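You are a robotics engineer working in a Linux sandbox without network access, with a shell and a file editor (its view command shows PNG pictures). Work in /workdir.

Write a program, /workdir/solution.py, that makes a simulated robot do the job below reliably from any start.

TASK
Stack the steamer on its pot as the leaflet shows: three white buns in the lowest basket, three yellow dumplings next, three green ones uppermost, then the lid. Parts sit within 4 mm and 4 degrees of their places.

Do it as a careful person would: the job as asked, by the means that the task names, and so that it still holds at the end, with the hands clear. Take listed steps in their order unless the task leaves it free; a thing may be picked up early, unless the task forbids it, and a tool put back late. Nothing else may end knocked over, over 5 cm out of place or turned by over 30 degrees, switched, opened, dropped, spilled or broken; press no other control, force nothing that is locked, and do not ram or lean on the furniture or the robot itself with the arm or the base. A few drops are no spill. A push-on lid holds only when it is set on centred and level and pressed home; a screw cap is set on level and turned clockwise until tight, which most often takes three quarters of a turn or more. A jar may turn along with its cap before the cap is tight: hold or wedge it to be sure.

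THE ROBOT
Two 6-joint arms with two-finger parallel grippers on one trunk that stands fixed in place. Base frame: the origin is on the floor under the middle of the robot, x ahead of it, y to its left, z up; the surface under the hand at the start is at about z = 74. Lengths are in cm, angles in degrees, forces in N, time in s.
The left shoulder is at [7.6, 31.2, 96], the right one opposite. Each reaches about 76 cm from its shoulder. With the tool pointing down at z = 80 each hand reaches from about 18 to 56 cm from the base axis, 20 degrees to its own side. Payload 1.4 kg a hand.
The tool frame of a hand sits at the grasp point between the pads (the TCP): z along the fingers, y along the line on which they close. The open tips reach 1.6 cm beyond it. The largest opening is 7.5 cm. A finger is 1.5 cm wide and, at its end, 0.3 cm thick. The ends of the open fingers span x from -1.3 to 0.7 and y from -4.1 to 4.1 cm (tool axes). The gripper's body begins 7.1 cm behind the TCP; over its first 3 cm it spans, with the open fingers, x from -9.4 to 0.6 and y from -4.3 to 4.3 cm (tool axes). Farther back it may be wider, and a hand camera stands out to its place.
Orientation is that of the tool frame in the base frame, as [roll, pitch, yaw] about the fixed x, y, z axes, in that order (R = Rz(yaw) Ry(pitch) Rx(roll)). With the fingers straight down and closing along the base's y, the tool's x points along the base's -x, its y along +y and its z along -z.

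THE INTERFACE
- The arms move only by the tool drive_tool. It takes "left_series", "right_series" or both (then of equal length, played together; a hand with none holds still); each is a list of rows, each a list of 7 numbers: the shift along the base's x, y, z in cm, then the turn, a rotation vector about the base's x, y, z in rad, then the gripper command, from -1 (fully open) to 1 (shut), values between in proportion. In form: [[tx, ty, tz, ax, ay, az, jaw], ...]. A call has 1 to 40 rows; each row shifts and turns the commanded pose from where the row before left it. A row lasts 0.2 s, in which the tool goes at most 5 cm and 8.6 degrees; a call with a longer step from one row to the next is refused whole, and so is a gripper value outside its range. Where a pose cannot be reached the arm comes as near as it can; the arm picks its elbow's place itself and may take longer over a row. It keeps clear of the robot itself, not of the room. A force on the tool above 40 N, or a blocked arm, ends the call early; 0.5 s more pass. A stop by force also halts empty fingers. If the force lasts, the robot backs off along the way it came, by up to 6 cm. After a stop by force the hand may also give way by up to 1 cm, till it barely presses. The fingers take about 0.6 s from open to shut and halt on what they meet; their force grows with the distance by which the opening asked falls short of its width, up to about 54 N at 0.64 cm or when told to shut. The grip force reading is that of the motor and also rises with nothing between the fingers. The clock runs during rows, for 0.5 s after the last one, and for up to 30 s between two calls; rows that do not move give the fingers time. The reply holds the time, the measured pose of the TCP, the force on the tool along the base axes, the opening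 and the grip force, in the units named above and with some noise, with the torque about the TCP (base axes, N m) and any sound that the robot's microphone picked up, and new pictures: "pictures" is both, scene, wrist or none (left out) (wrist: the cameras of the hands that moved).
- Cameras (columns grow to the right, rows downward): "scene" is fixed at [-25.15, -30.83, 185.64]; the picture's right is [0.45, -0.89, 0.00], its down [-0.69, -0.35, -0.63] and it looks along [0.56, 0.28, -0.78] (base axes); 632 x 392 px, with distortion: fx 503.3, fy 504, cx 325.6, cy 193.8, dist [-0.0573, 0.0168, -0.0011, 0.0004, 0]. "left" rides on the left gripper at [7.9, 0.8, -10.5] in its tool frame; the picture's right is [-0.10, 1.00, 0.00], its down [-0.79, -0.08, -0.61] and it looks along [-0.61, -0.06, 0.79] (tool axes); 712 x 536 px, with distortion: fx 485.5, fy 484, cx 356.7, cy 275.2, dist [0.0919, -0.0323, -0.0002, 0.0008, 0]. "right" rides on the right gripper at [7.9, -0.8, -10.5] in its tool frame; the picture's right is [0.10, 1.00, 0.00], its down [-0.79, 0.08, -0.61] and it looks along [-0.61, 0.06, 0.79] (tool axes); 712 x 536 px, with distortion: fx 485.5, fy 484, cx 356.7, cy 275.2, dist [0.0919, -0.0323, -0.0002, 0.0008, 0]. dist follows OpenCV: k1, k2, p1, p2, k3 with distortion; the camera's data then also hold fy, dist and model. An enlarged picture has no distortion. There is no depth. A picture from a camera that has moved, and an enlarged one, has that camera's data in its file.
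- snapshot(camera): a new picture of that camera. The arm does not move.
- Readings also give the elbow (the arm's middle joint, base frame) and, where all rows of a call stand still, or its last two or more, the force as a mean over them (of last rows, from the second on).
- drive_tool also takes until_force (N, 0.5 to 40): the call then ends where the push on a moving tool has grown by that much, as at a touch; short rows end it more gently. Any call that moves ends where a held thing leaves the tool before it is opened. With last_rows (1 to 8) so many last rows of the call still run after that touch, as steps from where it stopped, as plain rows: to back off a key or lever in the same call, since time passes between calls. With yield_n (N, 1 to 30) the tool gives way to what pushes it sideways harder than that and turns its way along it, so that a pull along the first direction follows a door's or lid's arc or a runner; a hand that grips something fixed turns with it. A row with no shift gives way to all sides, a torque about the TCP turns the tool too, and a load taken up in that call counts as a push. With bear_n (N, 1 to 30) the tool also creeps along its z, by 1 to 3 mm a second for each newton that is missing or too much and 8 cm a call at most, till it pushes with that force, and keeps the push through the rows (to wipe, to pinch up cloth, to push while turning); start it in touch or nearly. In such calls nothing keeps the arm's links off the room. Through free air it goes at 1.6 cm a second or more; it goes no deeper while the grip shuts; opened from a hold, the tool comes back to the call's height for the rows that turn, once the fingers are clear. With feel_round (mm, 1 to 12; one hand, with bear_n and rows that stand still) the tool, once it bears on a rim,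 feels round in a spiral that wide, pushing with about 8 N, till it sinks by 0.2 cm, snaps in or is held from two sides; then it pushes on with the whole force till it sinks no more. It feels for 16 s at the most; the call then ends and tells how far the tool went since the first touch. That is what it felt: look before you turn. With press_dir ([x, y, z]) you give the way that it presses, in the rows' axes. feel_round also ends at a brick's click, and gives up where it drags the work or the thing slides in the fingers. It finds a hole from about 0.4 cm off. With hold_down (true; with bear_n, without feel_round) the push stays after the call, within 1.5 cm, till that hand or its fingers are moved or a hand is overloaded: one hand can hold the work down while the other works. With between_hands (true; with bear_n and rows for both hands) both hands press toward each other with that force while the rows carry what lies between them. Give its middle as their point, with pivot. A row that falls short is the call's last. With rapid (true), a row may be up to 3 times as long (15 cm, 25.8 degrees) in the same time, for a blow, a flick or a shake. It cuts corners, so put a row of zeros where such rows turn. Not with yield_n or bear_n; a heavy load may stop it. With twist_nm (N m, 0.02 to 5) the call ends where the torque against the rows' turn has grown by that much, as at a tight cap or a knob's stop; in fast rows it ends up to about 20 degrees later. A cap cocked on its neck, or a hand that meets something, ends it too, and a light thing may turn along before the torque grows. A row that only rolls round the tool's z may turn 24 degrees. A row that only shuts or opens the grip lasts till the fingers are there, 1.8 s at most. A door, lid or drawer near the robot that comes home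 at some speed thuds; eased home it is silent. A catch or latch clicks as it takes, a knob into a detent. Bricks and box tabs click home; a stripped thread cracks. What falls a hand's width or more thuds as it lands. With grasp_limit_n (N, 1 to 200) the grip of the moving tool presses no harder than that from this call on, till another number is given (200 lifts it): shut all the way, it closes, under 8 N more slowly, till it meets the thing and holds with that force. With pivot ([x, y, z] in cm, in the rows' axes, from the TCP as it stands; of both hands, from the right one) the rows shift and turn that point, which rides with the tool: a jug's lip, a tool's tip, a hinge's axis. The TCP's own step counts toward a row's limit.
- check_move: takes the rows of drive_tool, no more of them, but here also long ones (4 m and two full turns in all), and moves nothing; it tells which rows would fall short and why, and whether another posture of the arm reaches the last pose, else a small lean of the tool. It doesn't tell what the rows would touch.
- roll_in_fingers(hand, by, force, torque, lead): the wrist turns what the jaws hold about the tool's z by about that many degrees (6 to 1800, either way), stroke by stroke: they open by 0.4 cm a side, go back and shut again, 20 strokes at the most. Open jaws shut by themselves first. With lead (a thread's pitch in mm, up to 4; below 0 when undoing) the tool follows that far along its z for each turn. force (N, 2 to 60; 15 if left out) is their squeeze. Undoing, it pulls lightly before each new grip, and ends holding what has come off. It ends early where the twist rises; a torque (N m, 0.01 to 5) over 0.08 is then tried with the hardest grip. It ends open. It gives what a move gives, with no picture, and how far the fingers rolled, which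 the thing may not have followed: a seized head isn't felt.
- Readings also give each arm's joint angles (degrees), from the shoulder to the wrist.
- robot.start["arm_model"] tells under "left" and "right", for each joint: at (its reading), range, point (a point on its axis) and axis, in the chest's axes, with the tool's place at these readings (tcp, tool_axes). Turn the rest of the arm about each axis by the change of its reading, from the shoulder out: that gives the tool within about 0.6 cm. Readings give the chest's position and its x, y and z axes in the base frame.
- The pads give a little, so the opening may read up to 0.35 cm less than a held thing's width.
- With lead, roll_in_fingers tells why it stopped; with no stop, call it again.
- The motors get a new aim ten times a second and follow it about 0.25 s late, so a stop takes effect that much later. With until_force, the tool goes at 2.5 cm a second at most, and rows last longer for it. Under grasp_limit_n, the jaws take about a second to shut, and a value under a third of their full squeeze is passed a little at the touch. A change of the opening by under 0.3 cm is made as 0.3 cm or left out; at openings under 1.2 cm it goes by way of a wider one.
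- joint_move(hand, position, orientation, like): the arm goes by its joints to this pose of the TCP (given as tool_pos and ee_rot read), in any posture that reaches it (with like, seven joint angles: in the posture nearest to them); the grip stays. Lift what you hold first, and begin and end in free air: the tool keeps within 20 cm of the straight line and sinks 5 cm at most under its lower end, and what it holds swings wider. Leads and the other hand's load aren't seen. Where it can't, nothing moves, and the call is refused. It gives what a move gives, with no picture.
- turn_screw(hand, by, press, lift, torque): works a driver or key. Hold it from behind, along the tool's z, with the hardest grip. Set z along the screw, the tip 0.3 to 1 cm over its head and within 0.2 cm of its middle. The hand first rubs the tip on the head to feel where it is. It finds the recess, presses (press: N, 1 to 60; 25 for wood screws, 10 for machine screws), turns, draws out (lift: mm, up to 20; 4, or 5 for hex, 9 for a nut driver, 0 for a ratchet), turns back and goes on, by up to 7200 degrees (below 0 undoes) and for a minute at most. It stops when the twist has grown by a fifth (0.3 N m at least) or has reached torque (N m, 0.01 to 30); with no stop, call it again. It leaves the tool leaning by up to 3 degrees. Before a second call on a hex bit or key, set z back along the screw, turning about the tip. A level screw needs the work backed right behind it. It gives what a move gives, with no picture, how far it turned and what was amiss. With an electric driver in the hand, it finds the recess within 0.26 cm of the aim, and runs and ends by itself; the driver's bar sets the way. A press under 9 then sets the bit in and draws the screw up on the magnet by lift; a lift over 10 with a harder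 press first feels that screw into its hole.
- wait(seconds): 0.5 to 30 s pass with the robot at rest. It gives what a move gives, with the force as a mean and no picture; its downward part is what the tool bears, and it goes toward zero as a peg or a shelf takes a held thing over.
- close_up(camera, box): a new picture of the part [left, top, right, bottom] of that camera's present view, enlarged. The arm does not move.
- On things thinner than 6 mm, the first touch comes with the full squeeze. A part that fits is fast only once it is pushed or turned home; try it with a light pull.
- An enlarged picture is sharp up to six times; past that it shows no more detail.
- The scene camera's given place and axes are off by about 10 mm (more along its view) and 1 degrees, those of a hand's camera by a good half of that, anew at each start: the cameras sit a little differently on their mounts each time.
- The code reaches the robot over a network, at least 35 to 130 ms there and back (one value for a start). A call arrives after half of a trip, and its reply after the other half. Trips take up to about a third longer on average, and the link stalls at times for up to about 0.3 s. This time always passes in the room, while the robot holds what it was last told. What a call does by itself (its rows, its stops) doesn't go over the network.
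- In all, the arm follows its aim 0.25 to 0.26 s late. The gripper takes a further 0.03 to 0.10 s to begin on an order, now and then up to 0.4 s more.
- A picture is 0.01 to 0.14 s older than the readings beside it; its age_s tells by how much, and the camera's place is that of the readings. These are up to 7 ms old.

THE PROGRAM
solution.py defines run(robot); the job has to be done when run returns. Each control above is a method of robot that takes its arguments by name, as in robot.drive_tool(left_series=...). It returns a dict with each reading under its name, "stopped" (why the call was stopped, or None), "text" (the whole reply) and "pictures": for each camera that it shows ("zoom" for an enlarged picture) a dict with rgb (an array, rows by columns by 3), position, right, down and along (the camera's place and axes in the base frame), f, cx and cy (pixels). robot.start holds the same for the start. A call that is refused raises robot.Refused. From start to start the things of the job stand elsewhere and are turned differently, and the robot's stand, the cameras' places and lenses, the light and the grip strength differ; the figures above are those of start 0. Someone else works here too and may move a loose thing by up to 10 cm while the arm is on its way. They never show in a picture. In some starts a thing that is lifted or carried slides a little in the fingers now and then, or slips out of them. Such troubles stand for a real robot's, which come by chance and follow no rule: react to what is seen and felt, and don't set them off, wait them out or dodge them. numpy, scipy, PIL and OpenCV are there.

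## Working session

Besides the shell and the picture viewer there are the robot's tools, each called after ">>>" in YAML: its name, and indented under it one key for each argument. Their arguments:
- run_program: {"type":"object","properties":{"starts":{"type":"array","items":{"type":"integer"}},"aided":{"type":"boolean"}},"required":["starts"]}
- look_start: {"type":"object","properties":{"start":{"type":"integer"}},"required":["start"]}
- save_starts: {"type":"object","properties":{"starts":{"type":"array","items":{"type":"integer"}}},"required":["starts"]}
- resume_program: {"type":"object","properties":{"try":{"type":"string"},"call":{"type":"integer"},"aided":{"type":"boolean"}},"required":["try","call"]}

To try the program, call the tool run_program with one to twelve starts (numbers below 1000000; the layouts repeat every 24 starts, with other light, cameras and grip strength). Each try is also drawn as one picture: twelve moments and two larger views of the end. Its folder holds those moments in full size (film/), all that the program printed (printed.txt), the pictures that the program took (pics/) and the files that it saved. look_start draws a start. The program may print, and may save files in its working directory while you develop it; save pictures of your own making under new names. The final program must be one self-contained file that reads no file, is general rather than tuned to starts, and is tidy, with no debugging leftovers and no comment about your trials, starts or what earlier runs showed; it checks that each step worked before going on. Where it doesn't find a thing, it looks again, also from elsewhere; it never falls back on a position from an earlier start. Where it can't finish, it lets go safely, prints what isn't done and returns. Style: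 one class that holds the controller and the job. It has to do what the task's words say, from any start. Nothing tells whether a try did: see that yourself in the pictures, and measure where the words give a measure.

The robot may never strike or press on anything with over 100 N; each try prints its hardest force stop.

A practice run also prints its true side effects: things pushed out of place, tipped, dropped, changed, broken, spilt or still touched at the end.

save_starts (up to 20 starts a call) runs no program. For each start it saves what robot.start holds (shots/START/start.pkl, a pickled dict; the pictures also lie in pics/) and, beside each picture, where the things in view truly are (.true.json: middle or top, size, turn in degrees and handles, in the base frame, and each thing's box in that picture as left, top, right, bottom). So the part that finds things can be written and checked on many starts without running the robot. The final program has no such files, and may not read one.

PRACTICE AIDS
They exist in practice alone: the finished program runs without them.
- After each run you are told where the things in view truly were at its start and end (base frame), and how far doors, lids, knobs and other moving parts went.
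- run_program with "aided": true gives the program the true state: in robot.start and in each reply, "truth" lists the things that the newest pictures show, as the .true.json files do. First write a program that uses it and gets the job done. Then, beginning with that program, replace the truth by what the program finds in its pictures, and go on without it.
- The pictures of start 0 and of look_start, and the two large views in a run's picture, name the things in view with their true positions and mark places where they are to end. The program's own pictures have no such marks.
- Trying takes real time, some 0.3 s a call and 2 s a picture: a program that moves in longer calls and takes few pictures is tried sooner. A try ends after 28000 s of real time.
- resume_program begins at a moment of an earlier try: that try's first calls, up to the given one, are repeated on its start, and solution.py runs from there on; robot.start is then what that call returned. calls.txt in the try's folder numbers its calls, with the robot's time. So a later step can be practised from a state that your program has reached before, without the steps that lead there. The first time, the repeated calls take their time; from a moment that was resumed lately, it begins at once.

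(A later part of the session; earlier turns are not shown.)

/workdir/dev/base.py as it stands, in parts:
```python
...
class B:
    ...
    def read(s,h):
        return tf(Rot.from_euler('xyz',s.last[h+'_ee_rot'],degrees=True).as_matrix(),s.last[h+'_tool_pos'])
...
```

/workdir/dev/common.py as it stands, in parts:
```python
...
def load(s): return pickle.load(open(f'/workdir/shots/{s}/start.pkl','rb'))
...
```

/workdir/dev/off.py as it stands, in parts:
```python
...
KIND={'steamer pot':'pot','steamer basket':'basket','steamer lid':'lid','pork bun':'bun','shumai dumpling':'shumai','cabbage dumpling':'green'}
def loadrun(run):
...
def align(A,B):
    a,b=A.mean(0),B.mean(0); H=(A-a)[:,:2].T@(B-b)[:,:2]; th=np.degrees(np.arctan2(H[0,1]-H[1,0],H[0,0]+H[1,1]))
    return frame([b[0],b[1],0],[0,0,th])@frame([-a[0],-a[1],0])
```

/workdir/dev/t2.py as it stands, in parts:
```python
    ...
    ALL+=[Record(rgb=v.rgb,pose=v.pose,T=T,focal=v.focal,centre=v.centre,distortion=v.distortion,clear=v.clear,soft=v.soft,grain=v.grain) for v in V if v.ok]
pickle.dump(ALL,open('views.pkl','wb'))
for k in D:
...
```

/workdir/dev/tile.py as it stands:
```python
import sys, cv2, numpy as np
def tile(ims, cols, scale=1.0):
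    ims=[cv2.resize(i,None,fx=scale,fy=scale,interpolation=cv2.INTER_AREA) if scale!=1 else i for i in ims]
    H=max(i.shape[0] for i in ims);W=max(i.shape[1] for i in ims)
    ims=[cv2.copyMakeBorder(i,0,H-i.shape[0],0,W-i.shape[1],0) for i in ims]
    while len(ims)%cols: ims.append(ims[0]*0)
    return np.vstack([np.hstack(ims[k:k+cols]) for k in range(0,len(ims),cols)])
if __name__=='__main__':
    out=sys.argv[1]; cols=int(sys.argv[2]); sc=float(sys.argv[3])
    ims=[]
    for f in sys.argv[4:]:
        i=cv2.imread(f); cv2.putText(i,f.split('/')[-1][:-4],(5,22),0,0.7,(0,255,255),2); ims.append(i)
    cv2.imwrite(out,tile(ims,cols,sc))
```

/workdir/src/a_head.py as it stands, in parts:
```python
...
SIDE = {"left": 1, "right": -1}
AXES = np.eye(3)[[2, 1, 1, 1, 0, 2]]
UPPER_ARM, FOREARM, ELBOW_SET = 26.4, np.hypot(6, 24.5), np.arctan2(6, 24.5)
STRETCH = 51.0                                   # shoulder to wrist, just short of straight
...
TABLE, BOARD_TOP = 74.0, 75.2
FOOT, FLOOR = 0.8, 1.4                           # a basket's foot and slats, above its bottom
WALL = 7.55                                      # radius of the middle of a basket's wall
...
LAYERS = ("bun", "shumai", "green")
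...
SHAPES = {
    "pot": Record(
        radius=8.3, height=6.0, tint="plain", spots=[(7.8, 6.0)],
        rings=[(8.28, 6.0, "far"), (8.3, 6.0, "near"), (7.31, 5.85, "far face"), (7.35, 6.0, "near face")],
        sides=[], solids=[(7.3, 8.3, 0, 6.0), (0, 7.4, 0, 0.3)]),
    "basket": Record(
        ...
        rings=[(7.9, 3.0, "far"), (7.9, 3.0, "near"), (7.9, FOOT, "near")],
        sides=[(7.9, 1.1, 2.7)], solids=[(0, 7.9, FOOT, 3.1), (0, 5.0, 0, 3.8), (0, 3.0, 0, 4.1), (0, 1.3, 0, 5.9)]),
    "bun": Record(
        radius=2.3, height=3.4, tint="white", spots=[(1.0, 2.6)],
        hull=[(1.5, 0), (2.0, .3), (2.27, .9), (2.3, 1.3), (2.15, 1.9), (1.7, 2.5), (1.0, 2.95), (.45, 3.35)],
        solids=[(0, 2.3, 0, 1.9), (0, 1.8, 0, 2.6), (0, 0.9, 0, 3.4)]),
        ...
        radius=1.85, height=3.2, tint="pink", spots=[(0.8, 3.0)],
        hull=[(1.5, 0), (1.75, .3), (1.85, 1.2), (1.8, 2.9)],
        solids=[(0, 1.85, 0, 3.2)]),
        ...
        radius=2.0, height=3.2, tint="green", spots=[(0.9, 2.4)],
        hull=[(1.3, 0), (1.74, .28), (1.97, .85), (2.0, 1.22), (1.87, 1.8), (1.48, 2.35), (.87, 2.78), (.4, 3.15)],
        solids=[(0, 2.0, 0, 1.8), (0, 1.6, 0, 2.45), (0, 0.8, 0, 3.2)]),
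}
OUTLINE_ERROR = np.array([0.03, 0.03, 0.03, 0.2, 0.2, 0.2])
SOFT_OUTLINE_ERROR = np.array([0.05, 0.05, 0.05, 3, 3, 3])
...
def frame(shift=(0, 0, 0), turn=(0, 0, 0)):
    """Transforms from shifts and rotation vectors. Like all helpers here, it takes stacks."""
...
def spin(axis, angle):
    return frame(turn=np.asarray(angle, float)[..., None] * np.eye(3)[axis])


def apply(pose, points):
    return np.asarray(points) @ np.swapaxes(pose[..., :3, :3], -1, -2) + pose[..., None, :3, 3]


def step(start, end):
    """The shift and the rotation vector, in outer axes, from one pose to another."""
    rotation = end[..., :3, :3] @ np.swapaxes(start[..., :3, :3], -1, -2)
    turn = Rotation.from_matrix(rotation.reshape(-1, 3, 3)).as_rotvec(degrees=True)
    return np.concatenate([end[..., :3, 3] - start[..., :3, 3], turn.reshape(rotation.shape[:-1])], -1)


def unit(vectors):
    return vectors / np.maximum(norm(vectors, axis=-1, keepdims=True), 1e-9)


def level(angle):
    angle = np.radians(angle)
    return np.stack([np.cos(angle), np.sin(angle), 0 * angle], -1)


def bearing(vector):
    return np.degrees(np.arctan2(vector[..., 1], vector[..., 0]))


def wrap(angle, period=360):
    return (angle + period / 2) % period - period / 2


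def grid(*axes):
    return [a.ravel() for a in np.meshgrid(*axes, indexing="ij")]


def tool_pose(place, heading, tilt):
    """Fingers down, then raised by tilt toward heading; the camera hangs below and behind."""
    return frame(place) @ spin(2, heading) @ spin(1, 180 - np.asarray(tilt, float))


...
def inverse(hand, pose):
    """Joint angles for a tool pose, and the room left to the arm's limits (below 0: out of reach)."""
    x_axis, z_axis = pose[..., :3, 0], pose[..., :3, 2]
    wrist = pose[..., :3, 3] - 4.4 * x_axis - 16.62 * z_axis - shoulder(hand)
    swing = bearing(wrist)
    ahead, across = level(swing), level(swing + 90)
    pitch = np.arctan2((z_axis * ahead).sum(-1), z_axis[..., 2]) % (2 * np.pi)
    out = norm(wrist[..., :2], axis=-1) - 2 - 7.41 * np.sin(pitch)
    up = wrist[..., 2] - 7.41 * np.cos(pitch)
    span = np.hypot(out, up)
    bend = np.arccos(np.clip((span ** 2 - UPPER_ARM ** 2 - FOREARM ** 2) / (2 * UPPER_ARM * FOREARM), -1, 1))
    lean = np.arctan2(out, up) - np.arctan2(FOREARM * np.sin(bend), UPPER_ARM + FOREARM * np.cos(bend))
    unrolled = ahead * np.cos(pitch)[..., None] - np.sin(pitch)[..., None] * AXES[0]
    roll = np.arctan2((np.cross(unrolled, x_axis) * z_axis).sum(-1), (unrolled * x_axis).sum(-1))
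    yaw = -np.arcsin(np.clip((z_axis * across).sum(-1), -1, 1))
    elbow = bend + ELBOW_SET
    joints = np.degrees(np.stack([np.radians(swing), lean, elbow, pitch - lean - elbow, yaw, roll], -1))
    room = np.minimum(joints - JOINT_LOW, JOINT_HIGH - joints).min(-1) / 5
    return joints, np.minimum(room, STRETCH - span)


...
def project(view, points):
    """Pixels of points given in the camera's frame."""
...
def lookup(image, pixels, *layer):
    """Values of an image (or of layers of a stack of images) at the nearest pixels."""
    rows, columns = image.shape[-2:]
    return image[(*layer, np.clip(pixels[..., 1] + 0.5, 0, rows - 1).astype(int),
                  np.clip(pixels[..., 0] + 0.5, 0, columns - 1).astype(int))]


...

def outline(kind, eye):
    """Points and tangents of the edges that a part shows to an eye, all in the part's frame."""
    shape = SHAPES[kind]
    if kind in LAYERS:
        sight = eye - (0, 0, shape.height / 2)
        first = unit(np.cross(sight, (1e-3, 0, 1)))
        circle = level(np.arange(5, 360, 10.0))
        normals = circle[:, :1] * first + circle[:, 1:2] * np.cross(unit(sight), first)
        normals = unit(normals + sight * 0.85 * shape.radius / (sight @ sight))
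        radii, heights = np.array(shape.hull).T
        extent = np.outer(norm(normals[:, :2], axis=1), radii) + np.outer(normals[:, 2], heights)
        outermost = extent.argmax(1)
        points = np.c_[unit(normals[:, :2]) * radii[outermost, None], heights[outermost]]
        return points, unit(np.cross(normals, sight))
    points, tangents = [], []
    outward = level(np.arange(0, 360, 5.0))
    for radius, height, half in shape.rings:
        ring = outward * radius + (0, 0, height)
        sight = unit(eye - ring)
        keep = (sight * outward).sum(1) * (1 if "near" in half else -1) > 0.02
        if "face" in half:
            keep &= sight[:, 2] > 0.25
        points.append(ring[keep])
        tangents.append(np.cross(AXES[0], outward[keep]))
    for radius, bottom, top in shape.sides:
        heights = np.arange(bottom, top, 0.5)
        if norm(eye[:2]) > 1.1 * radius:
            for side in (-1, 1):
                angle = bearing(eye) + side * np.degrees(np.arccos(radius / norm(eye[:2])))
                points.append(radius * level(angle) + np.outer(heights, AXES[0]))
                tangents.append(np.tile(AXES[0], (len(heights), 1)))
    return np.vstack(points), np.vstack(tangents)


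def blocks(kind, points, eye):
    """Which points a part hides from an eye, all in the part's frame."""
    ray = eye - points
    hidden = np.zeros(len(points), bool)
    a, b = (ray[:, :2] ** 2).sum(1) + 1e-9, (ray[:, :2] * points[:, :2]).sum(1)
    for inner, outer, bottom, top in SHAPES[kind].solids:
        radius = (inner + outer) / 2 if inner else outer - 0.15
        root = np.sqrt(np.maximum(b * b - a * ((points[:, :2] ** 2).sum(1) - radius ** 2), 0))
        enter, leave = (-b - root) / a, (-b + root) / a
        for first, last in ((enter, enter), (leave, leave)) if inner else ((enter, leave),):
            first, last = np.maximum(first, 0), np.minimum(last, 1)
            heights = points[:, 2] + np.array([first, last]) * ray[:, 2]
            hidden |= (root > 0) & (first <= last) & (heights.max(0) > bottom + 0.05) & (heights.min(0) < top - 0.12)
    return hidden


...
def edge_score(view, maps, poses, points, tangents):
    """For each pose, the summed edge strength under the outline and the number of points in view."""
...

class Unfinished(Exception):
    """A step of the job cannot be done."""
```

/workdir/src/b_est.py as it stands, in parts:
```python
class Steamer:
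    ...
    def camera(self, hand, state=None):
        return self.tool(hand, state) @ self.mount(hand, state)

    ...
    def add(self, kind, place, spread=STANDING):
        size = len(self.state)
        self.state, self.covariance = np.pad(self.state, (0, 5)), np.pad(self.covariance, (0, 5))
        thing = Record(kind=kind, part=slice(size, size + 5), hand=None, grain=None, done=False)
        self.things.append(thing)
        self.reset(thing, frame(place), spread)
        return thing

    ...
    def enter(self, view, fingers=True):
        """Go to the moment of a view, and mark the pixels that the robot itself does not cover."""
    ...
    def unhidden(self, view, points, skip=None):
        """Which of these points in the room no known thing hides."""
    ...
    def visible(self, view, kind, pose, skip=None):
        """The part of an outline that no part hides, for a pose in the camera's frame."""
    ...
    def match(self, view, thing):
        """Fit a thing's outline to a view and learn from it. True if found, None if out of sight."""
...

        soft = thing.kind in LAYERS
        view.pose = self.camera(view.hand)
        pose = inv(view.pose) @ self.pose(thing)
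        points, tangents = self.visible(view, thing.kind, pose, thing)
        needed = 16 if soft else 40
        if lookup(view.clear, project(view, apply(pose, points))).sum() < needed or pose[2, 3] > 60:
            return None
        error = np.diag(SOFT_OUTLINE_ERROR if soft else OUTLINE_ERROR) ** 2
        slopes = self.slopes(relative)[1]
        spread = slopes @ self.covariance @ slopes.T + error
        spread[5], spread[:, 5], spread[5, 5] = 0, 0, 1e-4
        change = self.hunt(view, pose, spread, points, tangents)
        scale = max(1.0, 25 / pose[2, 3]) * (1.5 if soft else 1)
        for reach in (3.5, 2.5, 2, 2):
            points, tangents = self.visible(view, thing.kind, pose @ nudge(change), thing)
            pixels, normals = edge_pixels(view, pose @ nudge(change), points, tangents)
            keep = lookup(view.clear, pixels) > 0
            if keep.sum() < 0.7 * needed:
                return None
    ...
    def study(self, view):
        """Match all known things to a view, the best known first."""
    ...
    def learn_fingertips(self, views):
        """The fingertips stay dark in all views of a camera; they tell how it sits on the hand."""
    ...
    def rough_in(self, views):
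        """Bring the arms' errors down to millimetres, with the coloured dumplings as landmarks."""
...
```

```bash
cd /workdir/dev; cat > t3.py <<'EOF'
exec(open('off.py').read())
V=pickle.load(open('views.pkl','rb'))
C={}
for v in V:
    for t in v.T:
        k=KIND[t['name']]
        if k not in LAYERS: continue
        pose=inv(v.pose)@frame([*t['centre'][:2],BOARD_TOP]); eye=inv(pose)[:3,3]
        P,Tn=outline(k,eye); px=project(v,apply(pose,P))
        if pose[2,3]>5 and lookup(v.clear,px).all(): C.setdefault(k,[]).append((norm(eye),np.degrees(np.arcsin(unit(eye)[2])),v,px))
ims=[]
for k in LAYERS:
    c=sorted(C[k],key=lambda c:c[0])[:4]+sorted(C[k],key=lambda c:c[1]+c[0])[:2]
    for d,el,v,px in c:
        m=(px.max(0)+px.min(0))/2; s=300/(np.ptp(px,axis=0).max()*1.25)
        M=np.array([[s,0,150-s*m[0]],[0,s,150-s*m[1]]]); im=cv2.warpAffine(v.rgb[...,::-1],M,(300,300),flags=cv2.INTER_CUBIC)
        for u in px: cv2.circle(im,tuple((M@np.r_[u,1]).round().astype(int).tolist()),2,(0,0,255),-1)
        cv2.putText(im,'%.0f el%.0f'%(d,el),(3,15),0,.5,(0,255,255),1); ims.append(im)
cv2.imwrite('t.png',tile(ims,6))
print([ (t['name'],t['size']) for t in V[0].T][:14])
EOF
python t3.py
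```

```text
[('steamer pot', [21.3, 16.6, 6.0]), ('steamer basket', [15.8, 15.8, 5.8]), ('pork bun', [4.6, 4.6, 3.4]), ('pork bun', [4.6, 4.6, 3.4]), ('pork bun', [4.6, 4.6, 3.4]), ('steamer basket', [15.8, 15.8, 5.8]), ('shumai dumpling', [3.7, 3.6, 3.2]), ('shumai dumpling', [3.7, 3.6, 3.2]), ('shumai dumpling', [3.7, 3.6, 3.2]), ('steamer basket', [15.8, 15.8, 5.8]), ('cabbage dumpling', [4.0, 4.0, 3.2]), ('cabbage dumpling', [4.0, 4.0, 3.2]), ('cabbage dumpling', [4.0, 4.0, 3.2]), ('steamer lid', [15.8, 15.8, 5.9])]
```

View /workdir/dev/t.png

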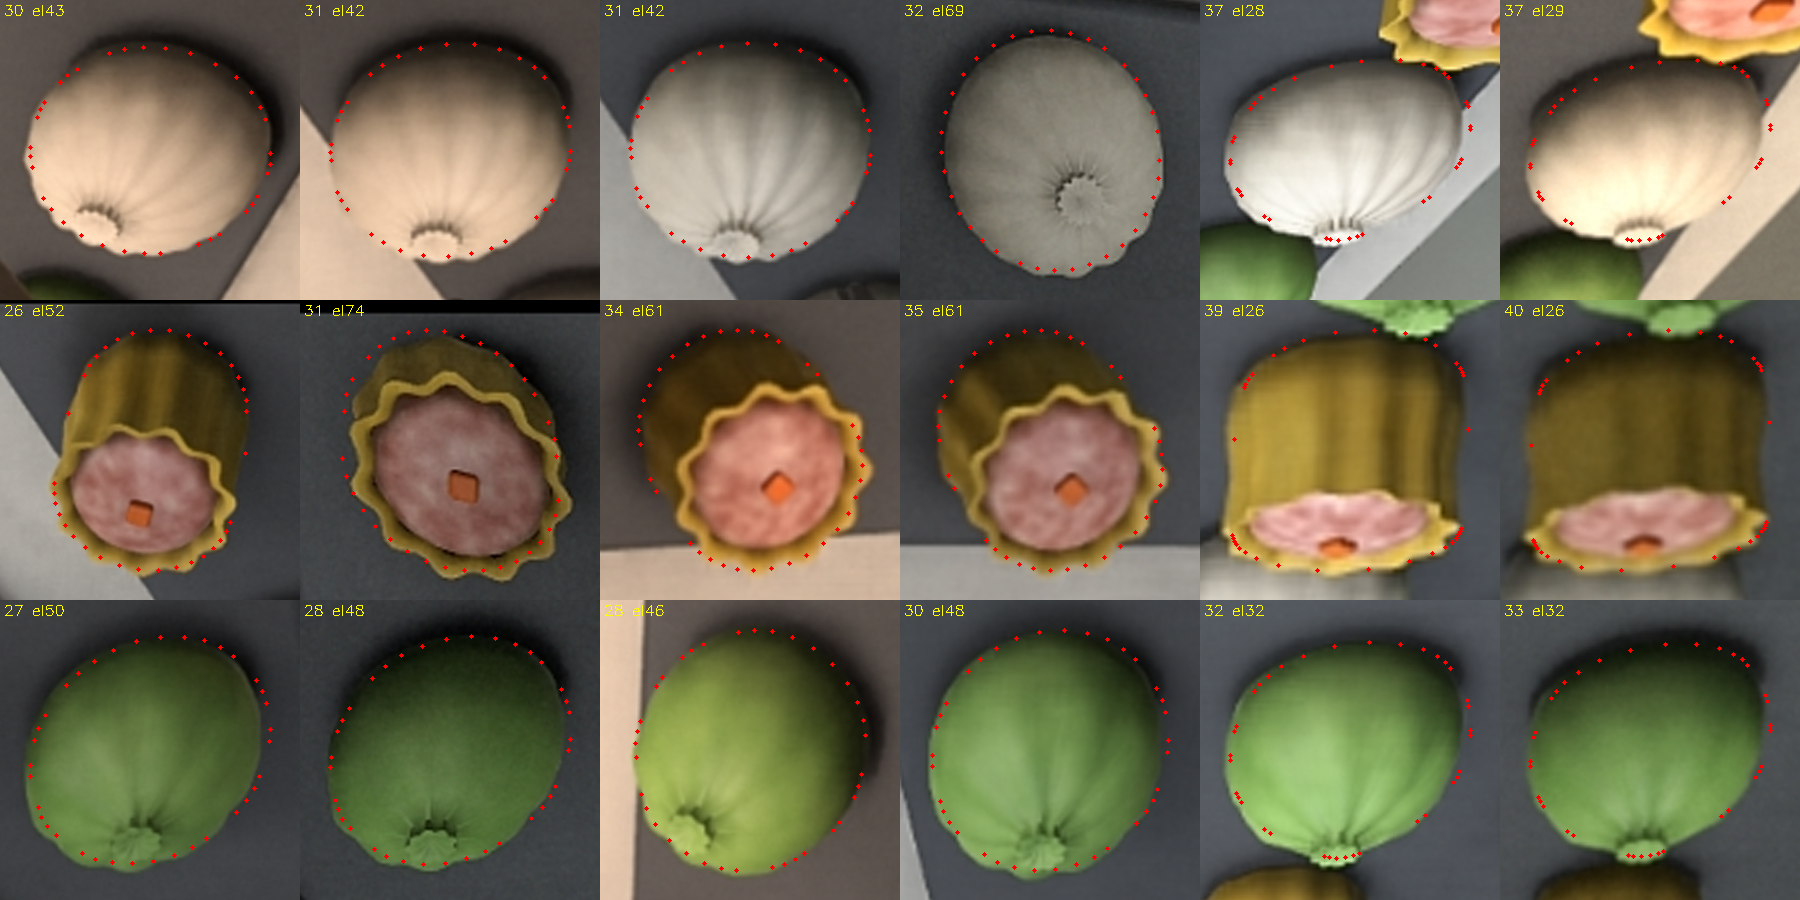

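```bash
cd /workdir/dev; cat > t4.py <<'EOF'
exec(open('off.py').read())
V=pickle.load(open('views.pkl','rb'))
def rect(v,t,z,R,n):
    g=np.linspace(-R,R,n); X,Y=np.meshgrid(g,g); W=frame([*t['centre'][:2],74],[0,0,t['yaw']])
    P=np.c_[X.ravel(),Y.ravel(),z+0*X.ravel()]; pose=inv(v.pose)@W
    px=project(v,apply(pose,P)); return P,px,pose
# floor height by photo-consistency
for z in np.arange(.9,1.9,.1):
    sc=[]
    for T in {id(v.T):v.T for v in V}.values():
        for t in T:
            if t['name']!='steamer basket': continue
            ims=[]
            for v in V:
                if v.T is not T: continue
                P,px,pose=rect(v,t,z,6,100); eye=inv(pose)[:3,3]
                if norm(eye)>50 or pose[2,3]<5: continue
                m=(lookup(v.clear,px)>0)&(norm(P[:,:2],axis=1)<6)&~blocks('basket',P+[0,0,1.5-z],eye)
                if m.sum()>1500: ims.append((lookup(v.soft.mean(2),px),m))
            for i,(a,m) in enumerate(ims):
                for b,n in ims[:i]:
                    k=m&n
                    if k.sum()>1000: sc.append(np.corrcoef(a[k],b[k])[0,1])
    print('%.1f %.3f'%(z,np.mean(sc)),len(sc))
ims=[]
for z in (4.6,5.0,5.4):
    acc=[]
    for v in V:
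        t=[t for t in v.T if t['name']=='steamer pot'][0]
        P,px,pose=rect(v,t,z,12,480); eye=inv(pose)[:3,3]
        if norm(eye)<45 and pose[2,3]>5 and eye[2]>18:
            m=(lookup(v.clear,px)>0); a=lookup(v.soft.mean(2),px).astype(float); a/=np.percentile(v.soft,80); a[~m]=np.nan; acc.append(a)
    im=np.nanmedian(acc,0).reshape(480,480); im=cv2.cvtColor((np.nan_to_num(im)**2*200).clip(0,255).astype(np.uint8),cv2.COLOR_GRAY2BGR)
    for k in range(0,480,20): im[k,::4]=im[::4,k]=(0,0,255)
    ims.append(im)
c=[]
for v in V:
    t=[t for t in v.T if t['name']=='steamer lid'][0]; pose=inv(v.pose)@frame([*t['centre'][:2],74]); eye=inv(pose)[:3,3]
    px=project(v,apply(pose,level(np.arange(0,360,10.))*5+[0,0,4]))
    if pose[2,3]>5 and lookup(v.clear,px).all(): c.append((np.degrees(np.arcsin(unit(eye)[2]))+norm(eye)*.5,v,pose,px))
c.sort(key=lambda c:c[0])
for _,v,pose,px in (c[0],c[len(c)//2],c[-1]):
    m=(px.max(0)+px.min(0))/2; s=480/(np.ptp(px,axis=0).max()*1.7)
    M=np.array([[s,0,240-s*m[0]],[0,s,240-s*m[1]]]); im=cv2.warpAffine(v.rgb[...,::-1],M,(480,480),flags=cv2.INTER_CUBIC)
    for r,z in ((7.9,3),(7.9,.8),(1.3,5.9),(1.3,4.1)):
        for u in project(v,apply(pose,level(np.arange(0,360,5. if r>3 else 20))*r+[0,0,z])): cv2.circle(im,tuple((M@np.r_[u,1]).round().astype(int).tolist()),1,(0,0,255),-1)
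    ims.append(im)
cv2.imwrite('t.png',tile(ims,3))
EOF
python t4.py 2>&1 | grep -v Warn
```

```text
0.9 0.851 132
1.0 0.876 132
1.1 0.894 132
1.2 0.902 132
1.3 0.902 132
1.4 0.897 132
1.5 0.882 132
1.6 0.861 142
1.7 0.831 142
1.8 0.794 142
```

View /workdir/dev/t.png

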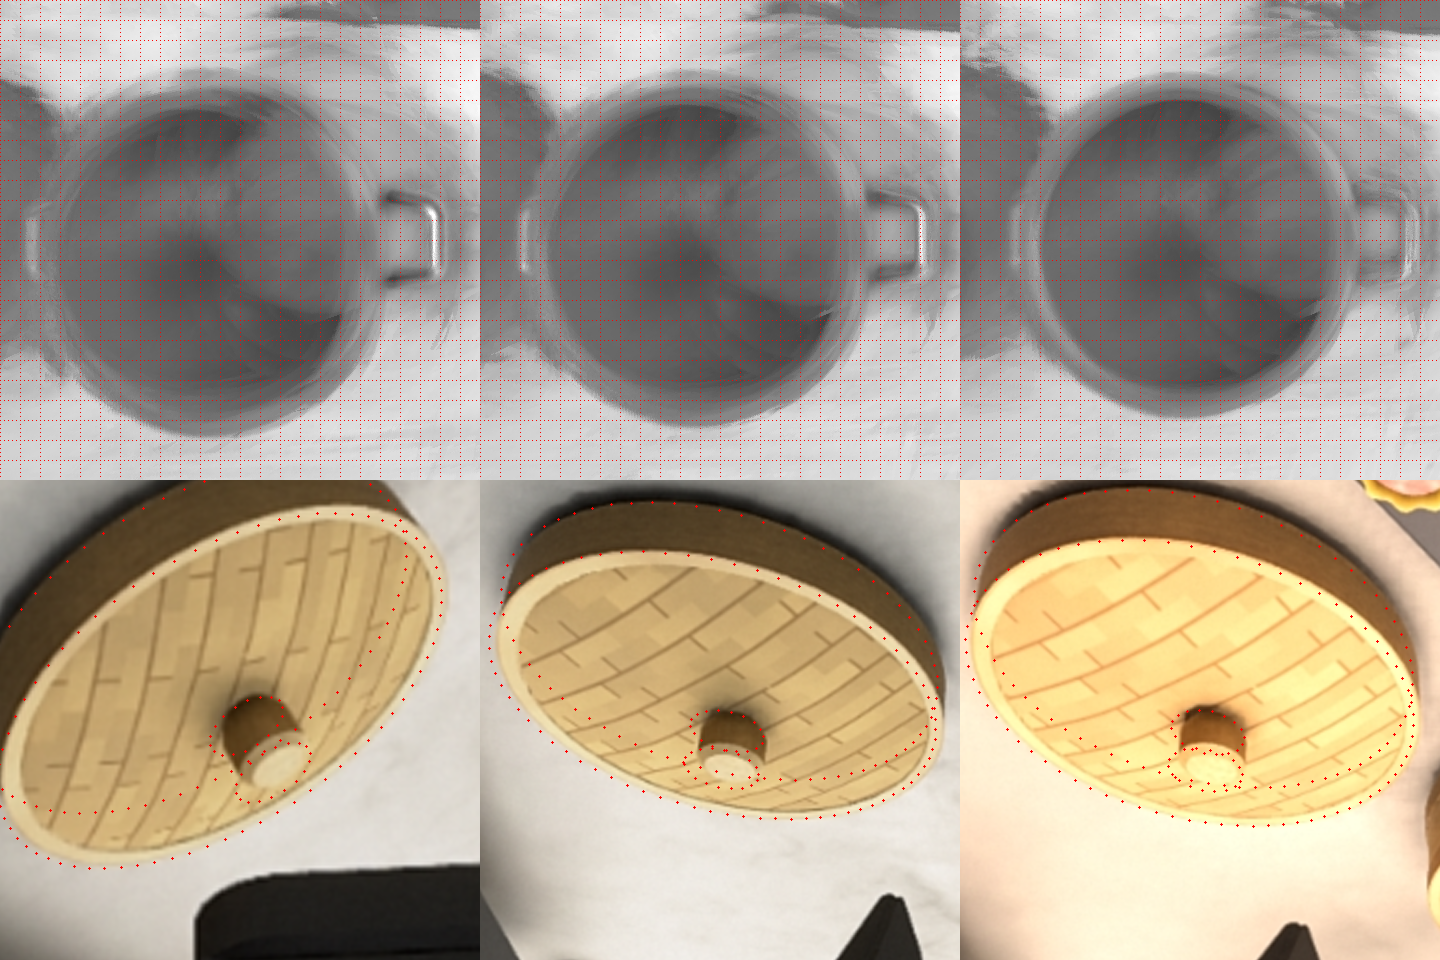

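```bash
cd /workdir/src; python - <<'EOF'
s=open('a_head.py').read()
s=s.replace("FOOT, FLOOR = 0.8, 1.4 ","FOOT, FLOOR = 0.8, 1.3 ")
s=s.replace("(0, 1.3, 0, 5.9)]","(0, 1.2, 0, 5.9)]")
s=s.replace("hull=[(1.5, 0), (2.0, .3), (2.27, .9), (2.3, 1.3), (2.15, 1.9), (1.7, 2.5), (1.0, 2.95), (.45, 3.35)],",
"hull=[(1.5, 0), (2.0, .3), (2.22, .8), (2.29, 1.35), (2.2, 1.95), (1.76, 2.55), (1.05, 2.97), (.48, 3.4)], sides=[],")
s=s.replace("hull=[(1.5, 0), (1.75, .3), (1.85, 1.2), (1.8, 2.9)],","hull=[(1.55, 0), (1.77, .3), (1.8, 1.0), (1.78, 2.9)], sides=[(1.76, 0.7, 2.4)],")
s=s.replace("hull=[(1.3, 0), (1.74, .28), (1.97, .85), (2.0, 1.22), (1.87, 1.8), (1.48, 2.35), (.87, 2.78), (.4, 3.15)],",
"hull=[(1.3, 0), (1.75, .28), (1.95, .75), (2.0, 1.27), (1.92, 1.85), (1.54, 2.4), (.92, 2.8), (.42, 3.2)], sides=[],")
old=s[s.index("def outline(kind, eye):"):s.index("def blocks(")]
new='''def outline(kind, eye):
    """Points and tangents of the edges that a part shows to an eye, all in the part's frame."""
    shape = SHAPES[kind]
    points, tangents = [], []
    if kind in LAYERS:
        sight = eye - (0, 0, shape.height / 2)
        first = unit(np.cross(sight, (1e-3, 0, 1)))
        circle = level(np.arange(5, 360, 10.0))
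        normals = circle[:, :1] * first + circle[:, 1:2] * np.cross(unit(sight), first)
        normals = unit(normals + sight * 0.85 * shape.radius / (sight @ sight))
        radii, heights = np.array(shape.hull).T
        outermost = (np.outer(norm(normals[:, :2], axis=1), radii) + np.outer(normals[:, 2], heights)).argmax(1)
        points.append(np.c_[unit(normals[:, :2]) * radii[outermost, None], heights[outermost]])
        tangents.append(unit(np.cross(normals, sight)))
    else:
        outward = level(np.arange(0, 360, 5.0))
        for radius, height, half in shape.rings:
            ring = outward * radius + (0, 0, height)
            sight = unit(eye - ring)
            keep = (sight * outward).sum(1) * (1 if "near" in half else -1) > 0.02
            if "face" in half:
                keep &= sight[:, 2] > 0.25
            points.append(ring[keep])
            tangents.append(np.cross(UP, outward[keep]))
    for radius, bottom, top in shape.sides:
        heights = np.arange(bottom, top, 0.4)
        if norm(eye[:2]) > max(1.1 * radius, 0.5 * eye[2]):
            for side in (-1, 1):
                angle = bearing(eye) + side * np.degrees(np.arccos(radius / norm(eye[:2])))
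                points.append(radius * level(angle) + np.outer(heights, UP))
                tangents.append(np.tile(UP, (len(heights), 1)))
    return np.vstack(points), np.vstack(tangents)


def distance(kind, points):
    """How far points lie outside a part (below 0: inside), in the part's frame."""
    radius, height = np.hypot(points[..., 0], points[..., 1]), points[..., 2]
    least = np.inf
    for inner, outer, bottom, top in SHAPES[kind].solids:
        out = np.maximum(radius - outer, inner - radius) if inner else radius - outer
        up = np.maximum(height - top, bottom - height)
        least = np.minimum(least, np.hypot(np.maximum(out, 0), np.maximum(up, 0)) + np.minimum(np.maximum(out, up), 0))
    return least


def surface(kind):
    """Points on a part's rims, in its frame."""
    circle = level(np.arange(0, 360, 30.0 if kind in LAYERS else 12.0))
    rims = SHAPES[kind].hull[:4] if kind in LAYERS else [(7.0, 0), (7.9, FOOT), SHAPES[kind].rings[0][:2]]
    return np.vstack([radius * circle + (0, 0, height) for radius, height in rims])


def grip_pose(kind, heading, tilt, side=1):
    """The tool's pose in the frame of a part that it holds: by the body, the knob or the wall."""
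    if kind == "basket":
        depth = np.clip(0.9 - 0.02 * (np.asarray(tilt) - 45), 0.5, 1.1)[..., None]
        place = WALL * level(heading + 90 * side) + 0.15 * level(heading) + (SHAPES[kind].height - depth) * UP
    else:
        behind, height = GRIP_PLACES[kind]
        place = height * UP - behind * level(heading)
    return tool_pose(place, heading, tilt)


'''
s=s.replace(old,new)
s=s.replace("AXES = np.eye(3)[[2, 1, 1, 1, 0, 2]]\n","UP = np.array([0.0, 0.0, 1.0])\nAXES = np.eye(3)[[2, 1, 1, 1, 0, 2]]\n").replace("[..., None] * AXES[0]","[..., None] * UP")
s=s.replace('''OUTLINE_ERROR = np.array([0.03''','''HANDLE = np.array([(8.5, 2.2), (9.6, 2.05), (10.3, 1.3), (10.3, -1.3), (9.6, -2.05), (8.5, -2.2)])
HANDLE_HEIGHT, HANDLE_WIRE = 4.75, 0.33
BOARD_SIZE = np.array([40.0, 12.0])
LEAFLET_BEHIND, LEAFLET_LEAN, LEAFLET_TOP = 13.5, 0.45, 101.0
WORK_AREA = ((16, 94), (-32, 54))

# The TCP of a hold by the middle: how far behind the part's axis, how high above its bottom.
GRIP_PLACES = {"bun": (0.45, 2.0), "shumai": (0.4, 2.1), "green": (0.45, 1.95), "lid": (0.6, 5.95)}
GRIP_WIDTHS = {"bun": 4.6, "shumai": 3.6, "green": 4.0, "lid": 2.4, "basket": 0.8}
GRIP_FORCES = {"bun": 3.5, "shumai": 3.5, "green": 3.5, "lid": 25, "basket": 35}

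OUTLINE_ERROR = np.array([0.03''')
s=s.replace('''class Unfinished(Exception):
    """A step of the job cannot be done."""''','''class Setback(Exception):
    """A step did not work out as planned."""''')
open('a_head.py','w').write(s)
EOF
cat > c_find.py <<'EOF'
    # ------------------------------------------------------------ finding things
    def find_board(self, views):
        """The board is the dark rectangle of its size."""
        x, y = (np.arange(*span, 0.5) for span in WORK_AREA)
        places = np.stack([*grid(x, y), np.full(x.size * y.size, BOARD_TOP)], 1)
        dark, shown = np.zeros((2, len(places)))
        for view in views:
            points = apply(inv(view.pose), places)
            pixels = project(view, points)
            clear = (lookup(view.clear, pixels) > 0) & (points[:, 2] > 10) & (points[:, 2] < 60)
            dark += clear & lookup(view.tints["dark"] & ~view.tints["yellow"], pixels)
            shown += clear
        darkness = np.where(shown > 0, dark / np.maximum(shown, 1), 0.3).reshape(x.size, y.size)
        best = -np.inf
        offsets = np.stack(np.meshgrid(*[np.arange(-24, 24.1, 0.5)] * 2, indexing="ij"), -1)
        for angle in np.arange(0, 180, 1.5):
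            beyond = (abs(offsets @ spin(2, angle)[:2, :2]) - BOARD_SIZE / 2).max(2)
            inside, around = (beyond < 0) & (beyond > -3), (beyond > 0) & (beyond < 2)
            fit = cv2.filter2D(darkness, -1, inside / inside.sum() - around / around.sum()).ravel()
            if fit.max() > best:
                best, self.board = fit.max(), frame(places[fit.argmax()], angle * UP)

    def beyond_board(self, points):
        return (abs(apply(inv(self.board), points)[..., :2]) - BOARD_SIZE / 2).max(-1)

    def free_places(self, kind, centre=None, reach=np.inf):
        """Places where a part could stand: on the table, the board or the slats of an open basket."""
        x, y = grid(*(np.arange(*span, 0.35) for span in WORK_AREA))
        places = np.c_[x, y, np.full(len(x), TABLE)]
        if centre is not None:
            places = places[norm(places[:, :2] - centre[:2], axis=1) < reach]
        if kind in LAYERS:
            places[self.beyond_board(places) < 0, 2] = BOARD_TOP
        radius = SHAPES[kind].radius
        free = np.ones(len(places), bool)
        for thing in sorted(self.things, key=lambda t: self.place(t)[2]):
            apart = norm(places[:, :2] - self.place(thing)[:2], axis=1)
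            free &= apart > 0.85 * (radius + SHAPES[thing.kind].radius)
            if kind in LAYERS and thing.kind == "basket":
                within = apart < WALL - 0.85 * radius
                places[within, 2] = self.place(thing)[2] + FLOOR
                free |= within
        return places[free]

    def search(self, kind, views, places):
        """How well a part at each of these places fits the views, by its colour and its outline."""
        shape = SHAPES[kind]
        spots = np.vstack([radius * level(np.arange(0, 360, 60.0)) + height * UP for radius, height in shape.spots])
        tinted, tint_count, edges, edge_count = np.zeros((4, len(places)))
        in_range = []
        for view in views:
            points = apply(inv(view.pose), places[:, None] + spots)
            pixels = project(view, points)
            clear = (lookup(view.clear, pixels) > 0) & (points[..., 2] > 8) & (points[..., 2] < 55)
            tinted += (clear & lookup(view.tints[shape.tint], pixels)).sum(1)
            tint_count += clear.sum(1)
            in_range.append(clear.sum(1) >= 3)
        colour = tinted / np.maximum(tint_count, 6)
        cells = np.round(places / (6, 6, 0.5)) @ (1e6, 1e3, 1)
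        for cell in np.unique(cells[colour > 0.4]):
            members = np.flatnonzero((cells == cell) & (colour > 0.4))
            for view, near in zip(views, in_range):
                some = members[near[members]]
                if len(some):
                    poses = inv(view.pose) @ frame(places[some])
                    points, tangents = self.visible(view, kind, inv(view.pose) @ frame(places[some].mean(0)))
                    every = 1 if kind in LAYERS else 3
                    total, shown = edge_score(view, view.coarse, poses, points[::every], tangents[::every])
                    edges[some] += total
                    edge_count[some] += shown
        return edges / (edge_count + 8) * np.minimum(0.4 + 0.8 * colour, 1)

    def discover(self, kind, views, count, centre=None, reach=np.inf):
        """Add up to count parts of a kind that the views show, and return them."""
        places = self.free_places(kind, centre, reach)
        scores = self.search(kind, views, places)
        found = []
        for _ in range(count + 3):
            if len(found) == count or scores.max(initial=0) < 0.3:
                break
            place = places[scores.argmax()]
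            before = self.state.copy(), self.covariance.copy()
            thing = self.add(kind, place)
            votes = []
            for view in views:
                self.enter(view)
                votes.append(self.match(view, thing))
            print("discover", kind, place, round(scores.max(), 2), votes.count(True), votes.count(False))  # DEV
            good = votes.count(True) > votes.count(False)
            if good:
                found.append(thing)
            else:
                self.things.remove(thing)
                self.state, self.covariance = before
            scores[norm(places - place, axis=1) < (1.7 * SHAPES[kind].radius if good else 1.2)] = 0
        return found

    def read_slats(self, view, basket):
        """Add what a view shows of the way in which a basket's slats run."""
        x, y = np.meshgrid(*[np.arange(-6.3, 6.31, 0.1)] * 2)
        points = np.c_[x.ravel(), y.ravel(), np.full(x.size, FLOOR)]
        pose = self.pose(basket)
        pixels = project(view, apply(inv(view.pose) @ pose, points))
        shown = self.unhidden(view, apply(pose, points)) & (lookup(view.clear, pixels) > 0)
        shown = cv2.erode((shown.reshape(x.shape) & (np.hypot(x, y) < 6.3)).astype(np.uint8), np.ones((7, 7)))
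        floor = cv2.remap(view.soft.mean(2), pixels.reshape(*x.shape, 2).astype(np.float32), None, cv2.INTER_LINEAR)
        dy, dx = np.gradient(cv2.GaussianBlur(floor, (0, 0), 1.2))
        if shown.sum() > 600:
            basket.slats -= ((dx + 1j * dy) ** 2 * shown).sum()

    def slat_bearing(self, basket):
        return bearing(self.pose(basket)[:3, :3] @ level(np.degrees(np.angle(basket.slats)) / 2))

    def read_handles(self, views, pot):
        """The bearing of the pot's handles, taken so that the pot's back is away from the robot."""
        shares = np.linspace(0.1, 0.9, 4)[:, None, None]
        wire = (HANDLE[:-1] + shares * np.diff(HANDLE, axis=0)).reshape(-1, 2)
        wire = np.c_[np.vstack([wire, -wire]), np.full(2 * len(wire), HANDLE_HEIGHT)]
        tangents = np.tile(unit(np.pad(np.diff(HANDLE, axis=0), ((0, 0), (0, 1)))), (8, 1))
        angles = bearing(self.place(pot)) + np.arange(0, 180, 1.0)
        scores = np.zeros(len(angles))
        for view in views:
            self.enter(view)
            if self.match(view, pot):
                for i, angle in enumerate(angles):
                    pose = inv(self.camera(view.hand)) @ frame(self.place(pot), angle * UP)
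                    eye = inv(pose)[:3, 3]
                    keep = ~blocks("pot", wire, eye)
                    for side in (-1, 1):
                        edge = wire + side * HANDLE_WIRE * unit(np.cross(tangents, eye - wire))
                        scores[i] += edge_score(view, view.fine, pose[None], edge[keep], tangents[keep])[0][0]
        near = (scores.argmax() + np.arange(-3, 4)) % len(angles)
        weights = scores[near] - scores[near].min() + 1e-9
        return angles[scores.argmax()] + weights @ np.arange(-3, 4) / weights.sum()

EOF
sed -i 's/hand=None, grain=None, done=False)/hand=None, slats=0j)/' b_est.py
cd ../dev; cat > t5.py <<'EOF'
exec(open('off.py').read())
for run in ('005_start3','005_start9','005_start14'):
    S,V,T=loadrun(run); t1=time.time()
    L=[v for v in V if v.hand=='left'][:6]; R=[v for v in V if v.hand=='right'][:6]
    S.learn_fingertips(L); S.learn_fingertips(R); W=L+R
    S.rough_in(W); S.covariance*=3
    for v in W: S.enter(v)
    S.find_board(W); print('board',step(np.eye(4),S.board),time.time()-t1)
    for k,n in (('basket',3),('lid',1),('pot',1),('green',3),('shumai',3),('bun',3)):
        S.discover(k,W,n+(run=='005_start3')); print(time.time()-t1)
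    for v in W:
        S.study(v)
        for b in v.seen:
            if b.kind=='basket': S.read_slats(v,b)
    P=np.array([S.place(t) for t in S.things]); TT=[min((t for t in T if KIND[t['name']]==k.kind),key=lambda t:norm(t['centre']-p)) for k,p in zip(S.things,P)]
    Q=np.array([t['centre'] for t in TT]); G=align(P,Q); print((apply(G,P)-Q)[:,:2].T); g=step(np.eye(4),G)[5]
    print('slats',[round(wrap(S.slat_bearing(b)+g-t['yaw'],180),1) for b,t in zip(S.things,TT) if b.kind=='basket'],'pot',S.read_handles(W,[t for t in S.things if t.kind=='pot'][0])+g,time.time()-t1)
EOF
python t5.py
```

```text
board [51.  15.5 75.2  0.   0.  45. ] 0.6050622463226318
discover basket [75.5 39.4 74. ] 0.84 3 0
discover basket [79.35 19.45 74.  ] 0.84 4 0
discover basket [ 46.45 -16.6   74.  ] 0.84 6 0
discover basket [26.15 -6.45 74.  ] 0.57 0 1
discover basket [26.5 -4.7 74. ] 0.56 0 2
discover basket [25.45 -5.4  74.  ] 0.49 0 1
discover basket [27.2  -5.75 74.  ] 0.45 0 1
3.257673978805542
discover lid [26.5 -9.6 74. ] 0.68 1 0
discover lid [ 77.25 -20.8   74.  ] 0.43 0 4
discover lid [ 77.95 -23.6   74.  ] 0.43 0 3
discover lid [ 76.55 -22.9   74.  ] 0.42 1 3
discover lid [ 78.65 -22.2   74.  ] 0.42 0 2
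4.571757078170776
discover pot [63.6  3.7 74. ] 0.83 12 0
discover pot [ 68.85 -22.55  74.  ] 0.48 0 7
discover pot [55.9  17.35 74.  ] 0.48 0 10
discover pot [ 70.25 -22.2   74.  ] 0.47 0 6
discover pot [ 72.  -13.8  74. ] 0.47 0 8
8.093893766403198
discover green [54.85 23.65 75.2 ] 0.82 9 0
discover green [49.25 18.05 75.2 ] 0.81 6 0
discover green [44.7  5.1 75.2] 0.79 7 0
8.9363694190979
discover shumai [50.65 10.7  75.2 ] 0.85 10 0
discover shumai [60.8 29.6 75.2] 0.84 8 0
discover shumai [37.7   6.85 75.2 ] 0.82 4 0
9.828009128570557
discover bun [56.6  16.65 75.2 ] 0.85 10 0
discover bun [43.3  12.45 75.2 ] 0.83 6 0
discover bun [62.2  22.25 75.2 ] 0.83 8 0
discover bun [74.1   8.25 74.  ] 0.53 1 0
11.876354217529297
[[ -1.87  -1.17   0.33   0.34  -0.41  -1.15  -0.98  -0.42  -0.67  -1.42  -0.37  -0.82  -0.65  -1.19  10.44]
 [  1.47   1.72   0.92  -0.04   1.31   0.82   0.58   0.6    0.82   0.99   0.29   1.02   0.56   1.14 -12.21]]
slats [np.float64(2.2), np.float64(2.4), np.float64(2.9)] pot 46.56175022390884 16.99231791496277
board [49.5 16.5 75.2  0.   0.  46.5] 0.5395448207855225
discover basket [ 47.15 -15.55  74.  ] 0.87 6 0
discover basket [72.35 36.25 74.  ] 0.85 4 0
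discover basket [79.  18.4 74. ] 0.8 5 0
1.9564552307128906
discover lid [27.9 -8.9 74. ] 0.74 1 0
2.4107234477996826
discover pot [62.9   4.05 74.  ] 0.86 12 0
3.831298589706421
discover green [53.1  24.35 75.2 ] 0.84 10 0
discover green [42.95  5.8  75.2 ] 0.83 7 0
discover green [47.15 18.75 75.2 ] 0.83 7 0
4.686246633529663
discover shumai [48.9 11.4 75.2] 0.88 11 0
discover shumai [59.05 30.3  75.2 ] 0.85 9 0
discover shumai [35.6  7.2 75.2] 0.83 5 0
5.60155725479126
discover bun [54.5  17.35 75.2 ] 0.89 10 0
discover bun [60.45 22.95 75.2 ] 0.88 9 0
discover bun [41.55 13.15 75.2 ] 0.88 6 0
7.568979024887085
[[ 0.02 -0.13 -0.2   0.31 -0.04 -0.03  0.06  0.04  0.03 -0.05  0.05  0.   -0.1   0.04]
 [ 0.22 -0.2  -0.07  0.23  0.03 -0.1   0.04 -0.12  0.01 -0.03  0.05 -0.02 -0.03 -0.01]]
slats [np.float64(-0.3), np.float64(-0.4), np.float64(-1.5)] pot 44.724869980089935 12.742857456207275
board [50.  16.5 75.2  0.   0.  48. ] 0.542809247970581
discover basket [ 47.5  -14.85  74.  ] 0.87 6 0
discover basket [73.05 37.65 74.  ] 0.87 4 0
discover basket [78.65 15.95 74.  ] 0.73 7 0
2.0270655155181885
discover lid [30.35 -6.45 74.  ] 0.73 1 0
2.488337516784668
discover pot [63.25  3.35 74.  ] 0.85 12 0
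3.8134353160858154
discover green [53.1 24.7 75.2] 0.83 7 0
discover green [47.5 18.4 75.2] 0.82 7 0
discover green [44.    5.45 75.2 ] 0.79 7 0
4.6400861740112305
discover shumai [49.6 11.4 75.2] 0.86 10 0
discover shumai [58.7  30.65 75.2 ] 0.85 8 0
discover shumai [36.65  6.85 75.2 ] 0.8 2 0
5.489274740219116
discover bun [54.85 17.35 75.2 ] 0.85 10 0
discover bun [60.45 23.3  75.2 ] 0.85 9 0
discover bun [42.25 12.8  75.2 ] 0.84 6 0
7.404627799987793
[[ 0.02 -0.14 -0.17  0.16  0.01 -0.09 -0.03  0.02 -0.05 -0.1   0.15  0.11  0.03  0.07]
 [ 0.19 -0.16 -0.04  0.2   0.06 -0.18 -0.11  0.03  0.02 -0.12  0.06  0.02 -0.02  0.05]]
slats [np.float64(0.5), np.float64(-0.2), np.float64(-1.0)] pot 44.72269837943901 12.497318267822266
```

```bash
cd /workdir/src; python - <<'EOF'
s=open('b_est.py').read()
s=s.replace("""        error = np.diag(SOFT_OUTLINE_ERROR if soft else OUTLINE_ERROR) ** 2
""","""        error = np.diag(SOFT_OUTLINE_ERROR if soft else OUTLINE_ERROR) ** 2
        size_error = inv(pose)[:3, 3] * (0.02 if soft else 0.002)
        error[:3, :3] += np.outer(size_error, size_error)
""")
open('b_est.py','w').write(s)
s=open('c_find.py').read()
s=s.replace("scores.max(initial=0) < 0.3","scores.max(initial=0) < 0.5")
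open('c_find.py','w').write(s)
EOF
cd ../dev; sed -i "s/n+(run=='005_start3')/n/; s/S.discover(k,W,n); print(time.time()-t1)/S.discover(k,W,n)/" t5.py; python t5.py | grep -v discover
```

```text
board [51.  15.5 75.2  0.   0.  45. ] 0.5248074531555176
[[-0.11 -0.14 -0.    0.22 -0.04 -0.07 -0.09 -0.03 -0.02 -0.05  0.07  0.09  0.07  0.08]
 [-0.17 -0.1   0.24  0.02  0.05 -0.13 -0.11 -0.02  0.04 -0.12  0.06  0.12  0.08  0.03]]
slats [np.float64(0.1), np.float64(0.3), np.float64(0.8)] pot 44.87737591201922 12.454459428787231
board [49.5 16.5 75.2  0.   0.  46.5] 0.5369224548339844
[[ 0.02 -0.09 -0.2   0.28 -0.05 -0.03  0.06  0.04  0.02 -0.05  0.03  0.    0.06 -0.1 ]
 [ 0.21 -0.19 -0.07  0.15  0.03 -0.09  0.05 -0.11  0.   -0.03  0.08 -0.01 -0.   -0.03]]
slats [np.float64(-0.3), np.float64(-0.4), np.float64(-1.5)] pot 44.77418051843793 12.487867593765259
board [50.  16.5 75.2  0.   0.  48. ] 0.5148494243621826
[[ 0.03 -0.11 -0.17  0.12 -0.02 -0.12 -0.07 -0.01 -0.03 -0.09  0.12  0.14  0.11  0.09]
 [ 0.14 -0.14 -0.05  0.17  0.04 -0.2  -0.12 -0.01  0.03 -0.1   0.02  0.08  0.07  0.07]]
slats [np.float64(0.5), np.float64(-0.3), np.float64(-1.0)] pot 44.68442465633911 12.407691955566406
```

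```bash
cd /workdir/dev; cat > t6.py <<'EOF'
exec(open('off.py').read())
import copy
def scale(P,Q):
    a=(P-P.mean(0))[:,:2]; b=(Q-Q.mean(0))[:,:2]; return round(100*(np.sqrt((a**2).sum()/(b**2).sum())-1),2)
R0=list(SHAPES['basket'].rings)
for run in ('005_start3','005_start9','005_start14'):
    S,V,T=loadrun(run)
    L=[v for v in V if v.hand=='left']; R=[v for v in V if v.hand=='right']
    S.learn_fingertips(L[:6]); S.learn_fingertips(R[:6]); S.rough_in(L[:6]+R[:6]); S.covariance*=3
    x0,P0=S.state.copy(),S.covariance.copy(); out=[]
    for name,kinds,rings,W in (('all',KIND.values(),R0,L[:6]+R[:6]),('all48',KIND.values(),R0,V),('rigid',('pot','basket'),R0,V),('nofoot',('pot','basket'),R0[:4],V),('soft',LAYERS,R0,V)):
        S.state,S.covariance,S.things=x0.copy(),P0.copy(),[]; SHAPES['basket'].rings=rings
        TT=[t for t in T if KIND[t['name']] in kinds]
        for t in TT: k=KIND[t['name']]; S.add(k,[*t['centre'][:2],BOARD_TOP if k in LAYERS else TABLE])
        for v in W: S.study(v)
        P=np.array([S.place(t) for t in S.things]); Q=np.array([t['centre'] for t in TT]); G=align(P,Q)
        out.append((name,float(scale(P,Q)),float((apply(G,P)-Q)[:,:2].std().round(3))))
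    print(run,out)
EOF
python t6.py
```

```text
005_start3 [('all', -0.53, 0.097), ('all48', -0.64, 0.1), ('rigid', -0.72, 0.126), ('nofoot', -0.66, 0.115), ('soft', -0.03, 0.048)]
005_start9 [('all', -0.68, 0.102), ('all48', -0.67, 0.098), ('rigid', -0.7, 0.112), ('nofoot', -0.67, 0.108), ('soft', -0.11, 0.031)]
005_start14 [('all', -0.55, 0.107), ('all48', -0.63, 0.102), ('rigid', -0.67, 0.108), ('nofoot', -0.61, 0.099), ('soft', 0.67, 0.09)]
```

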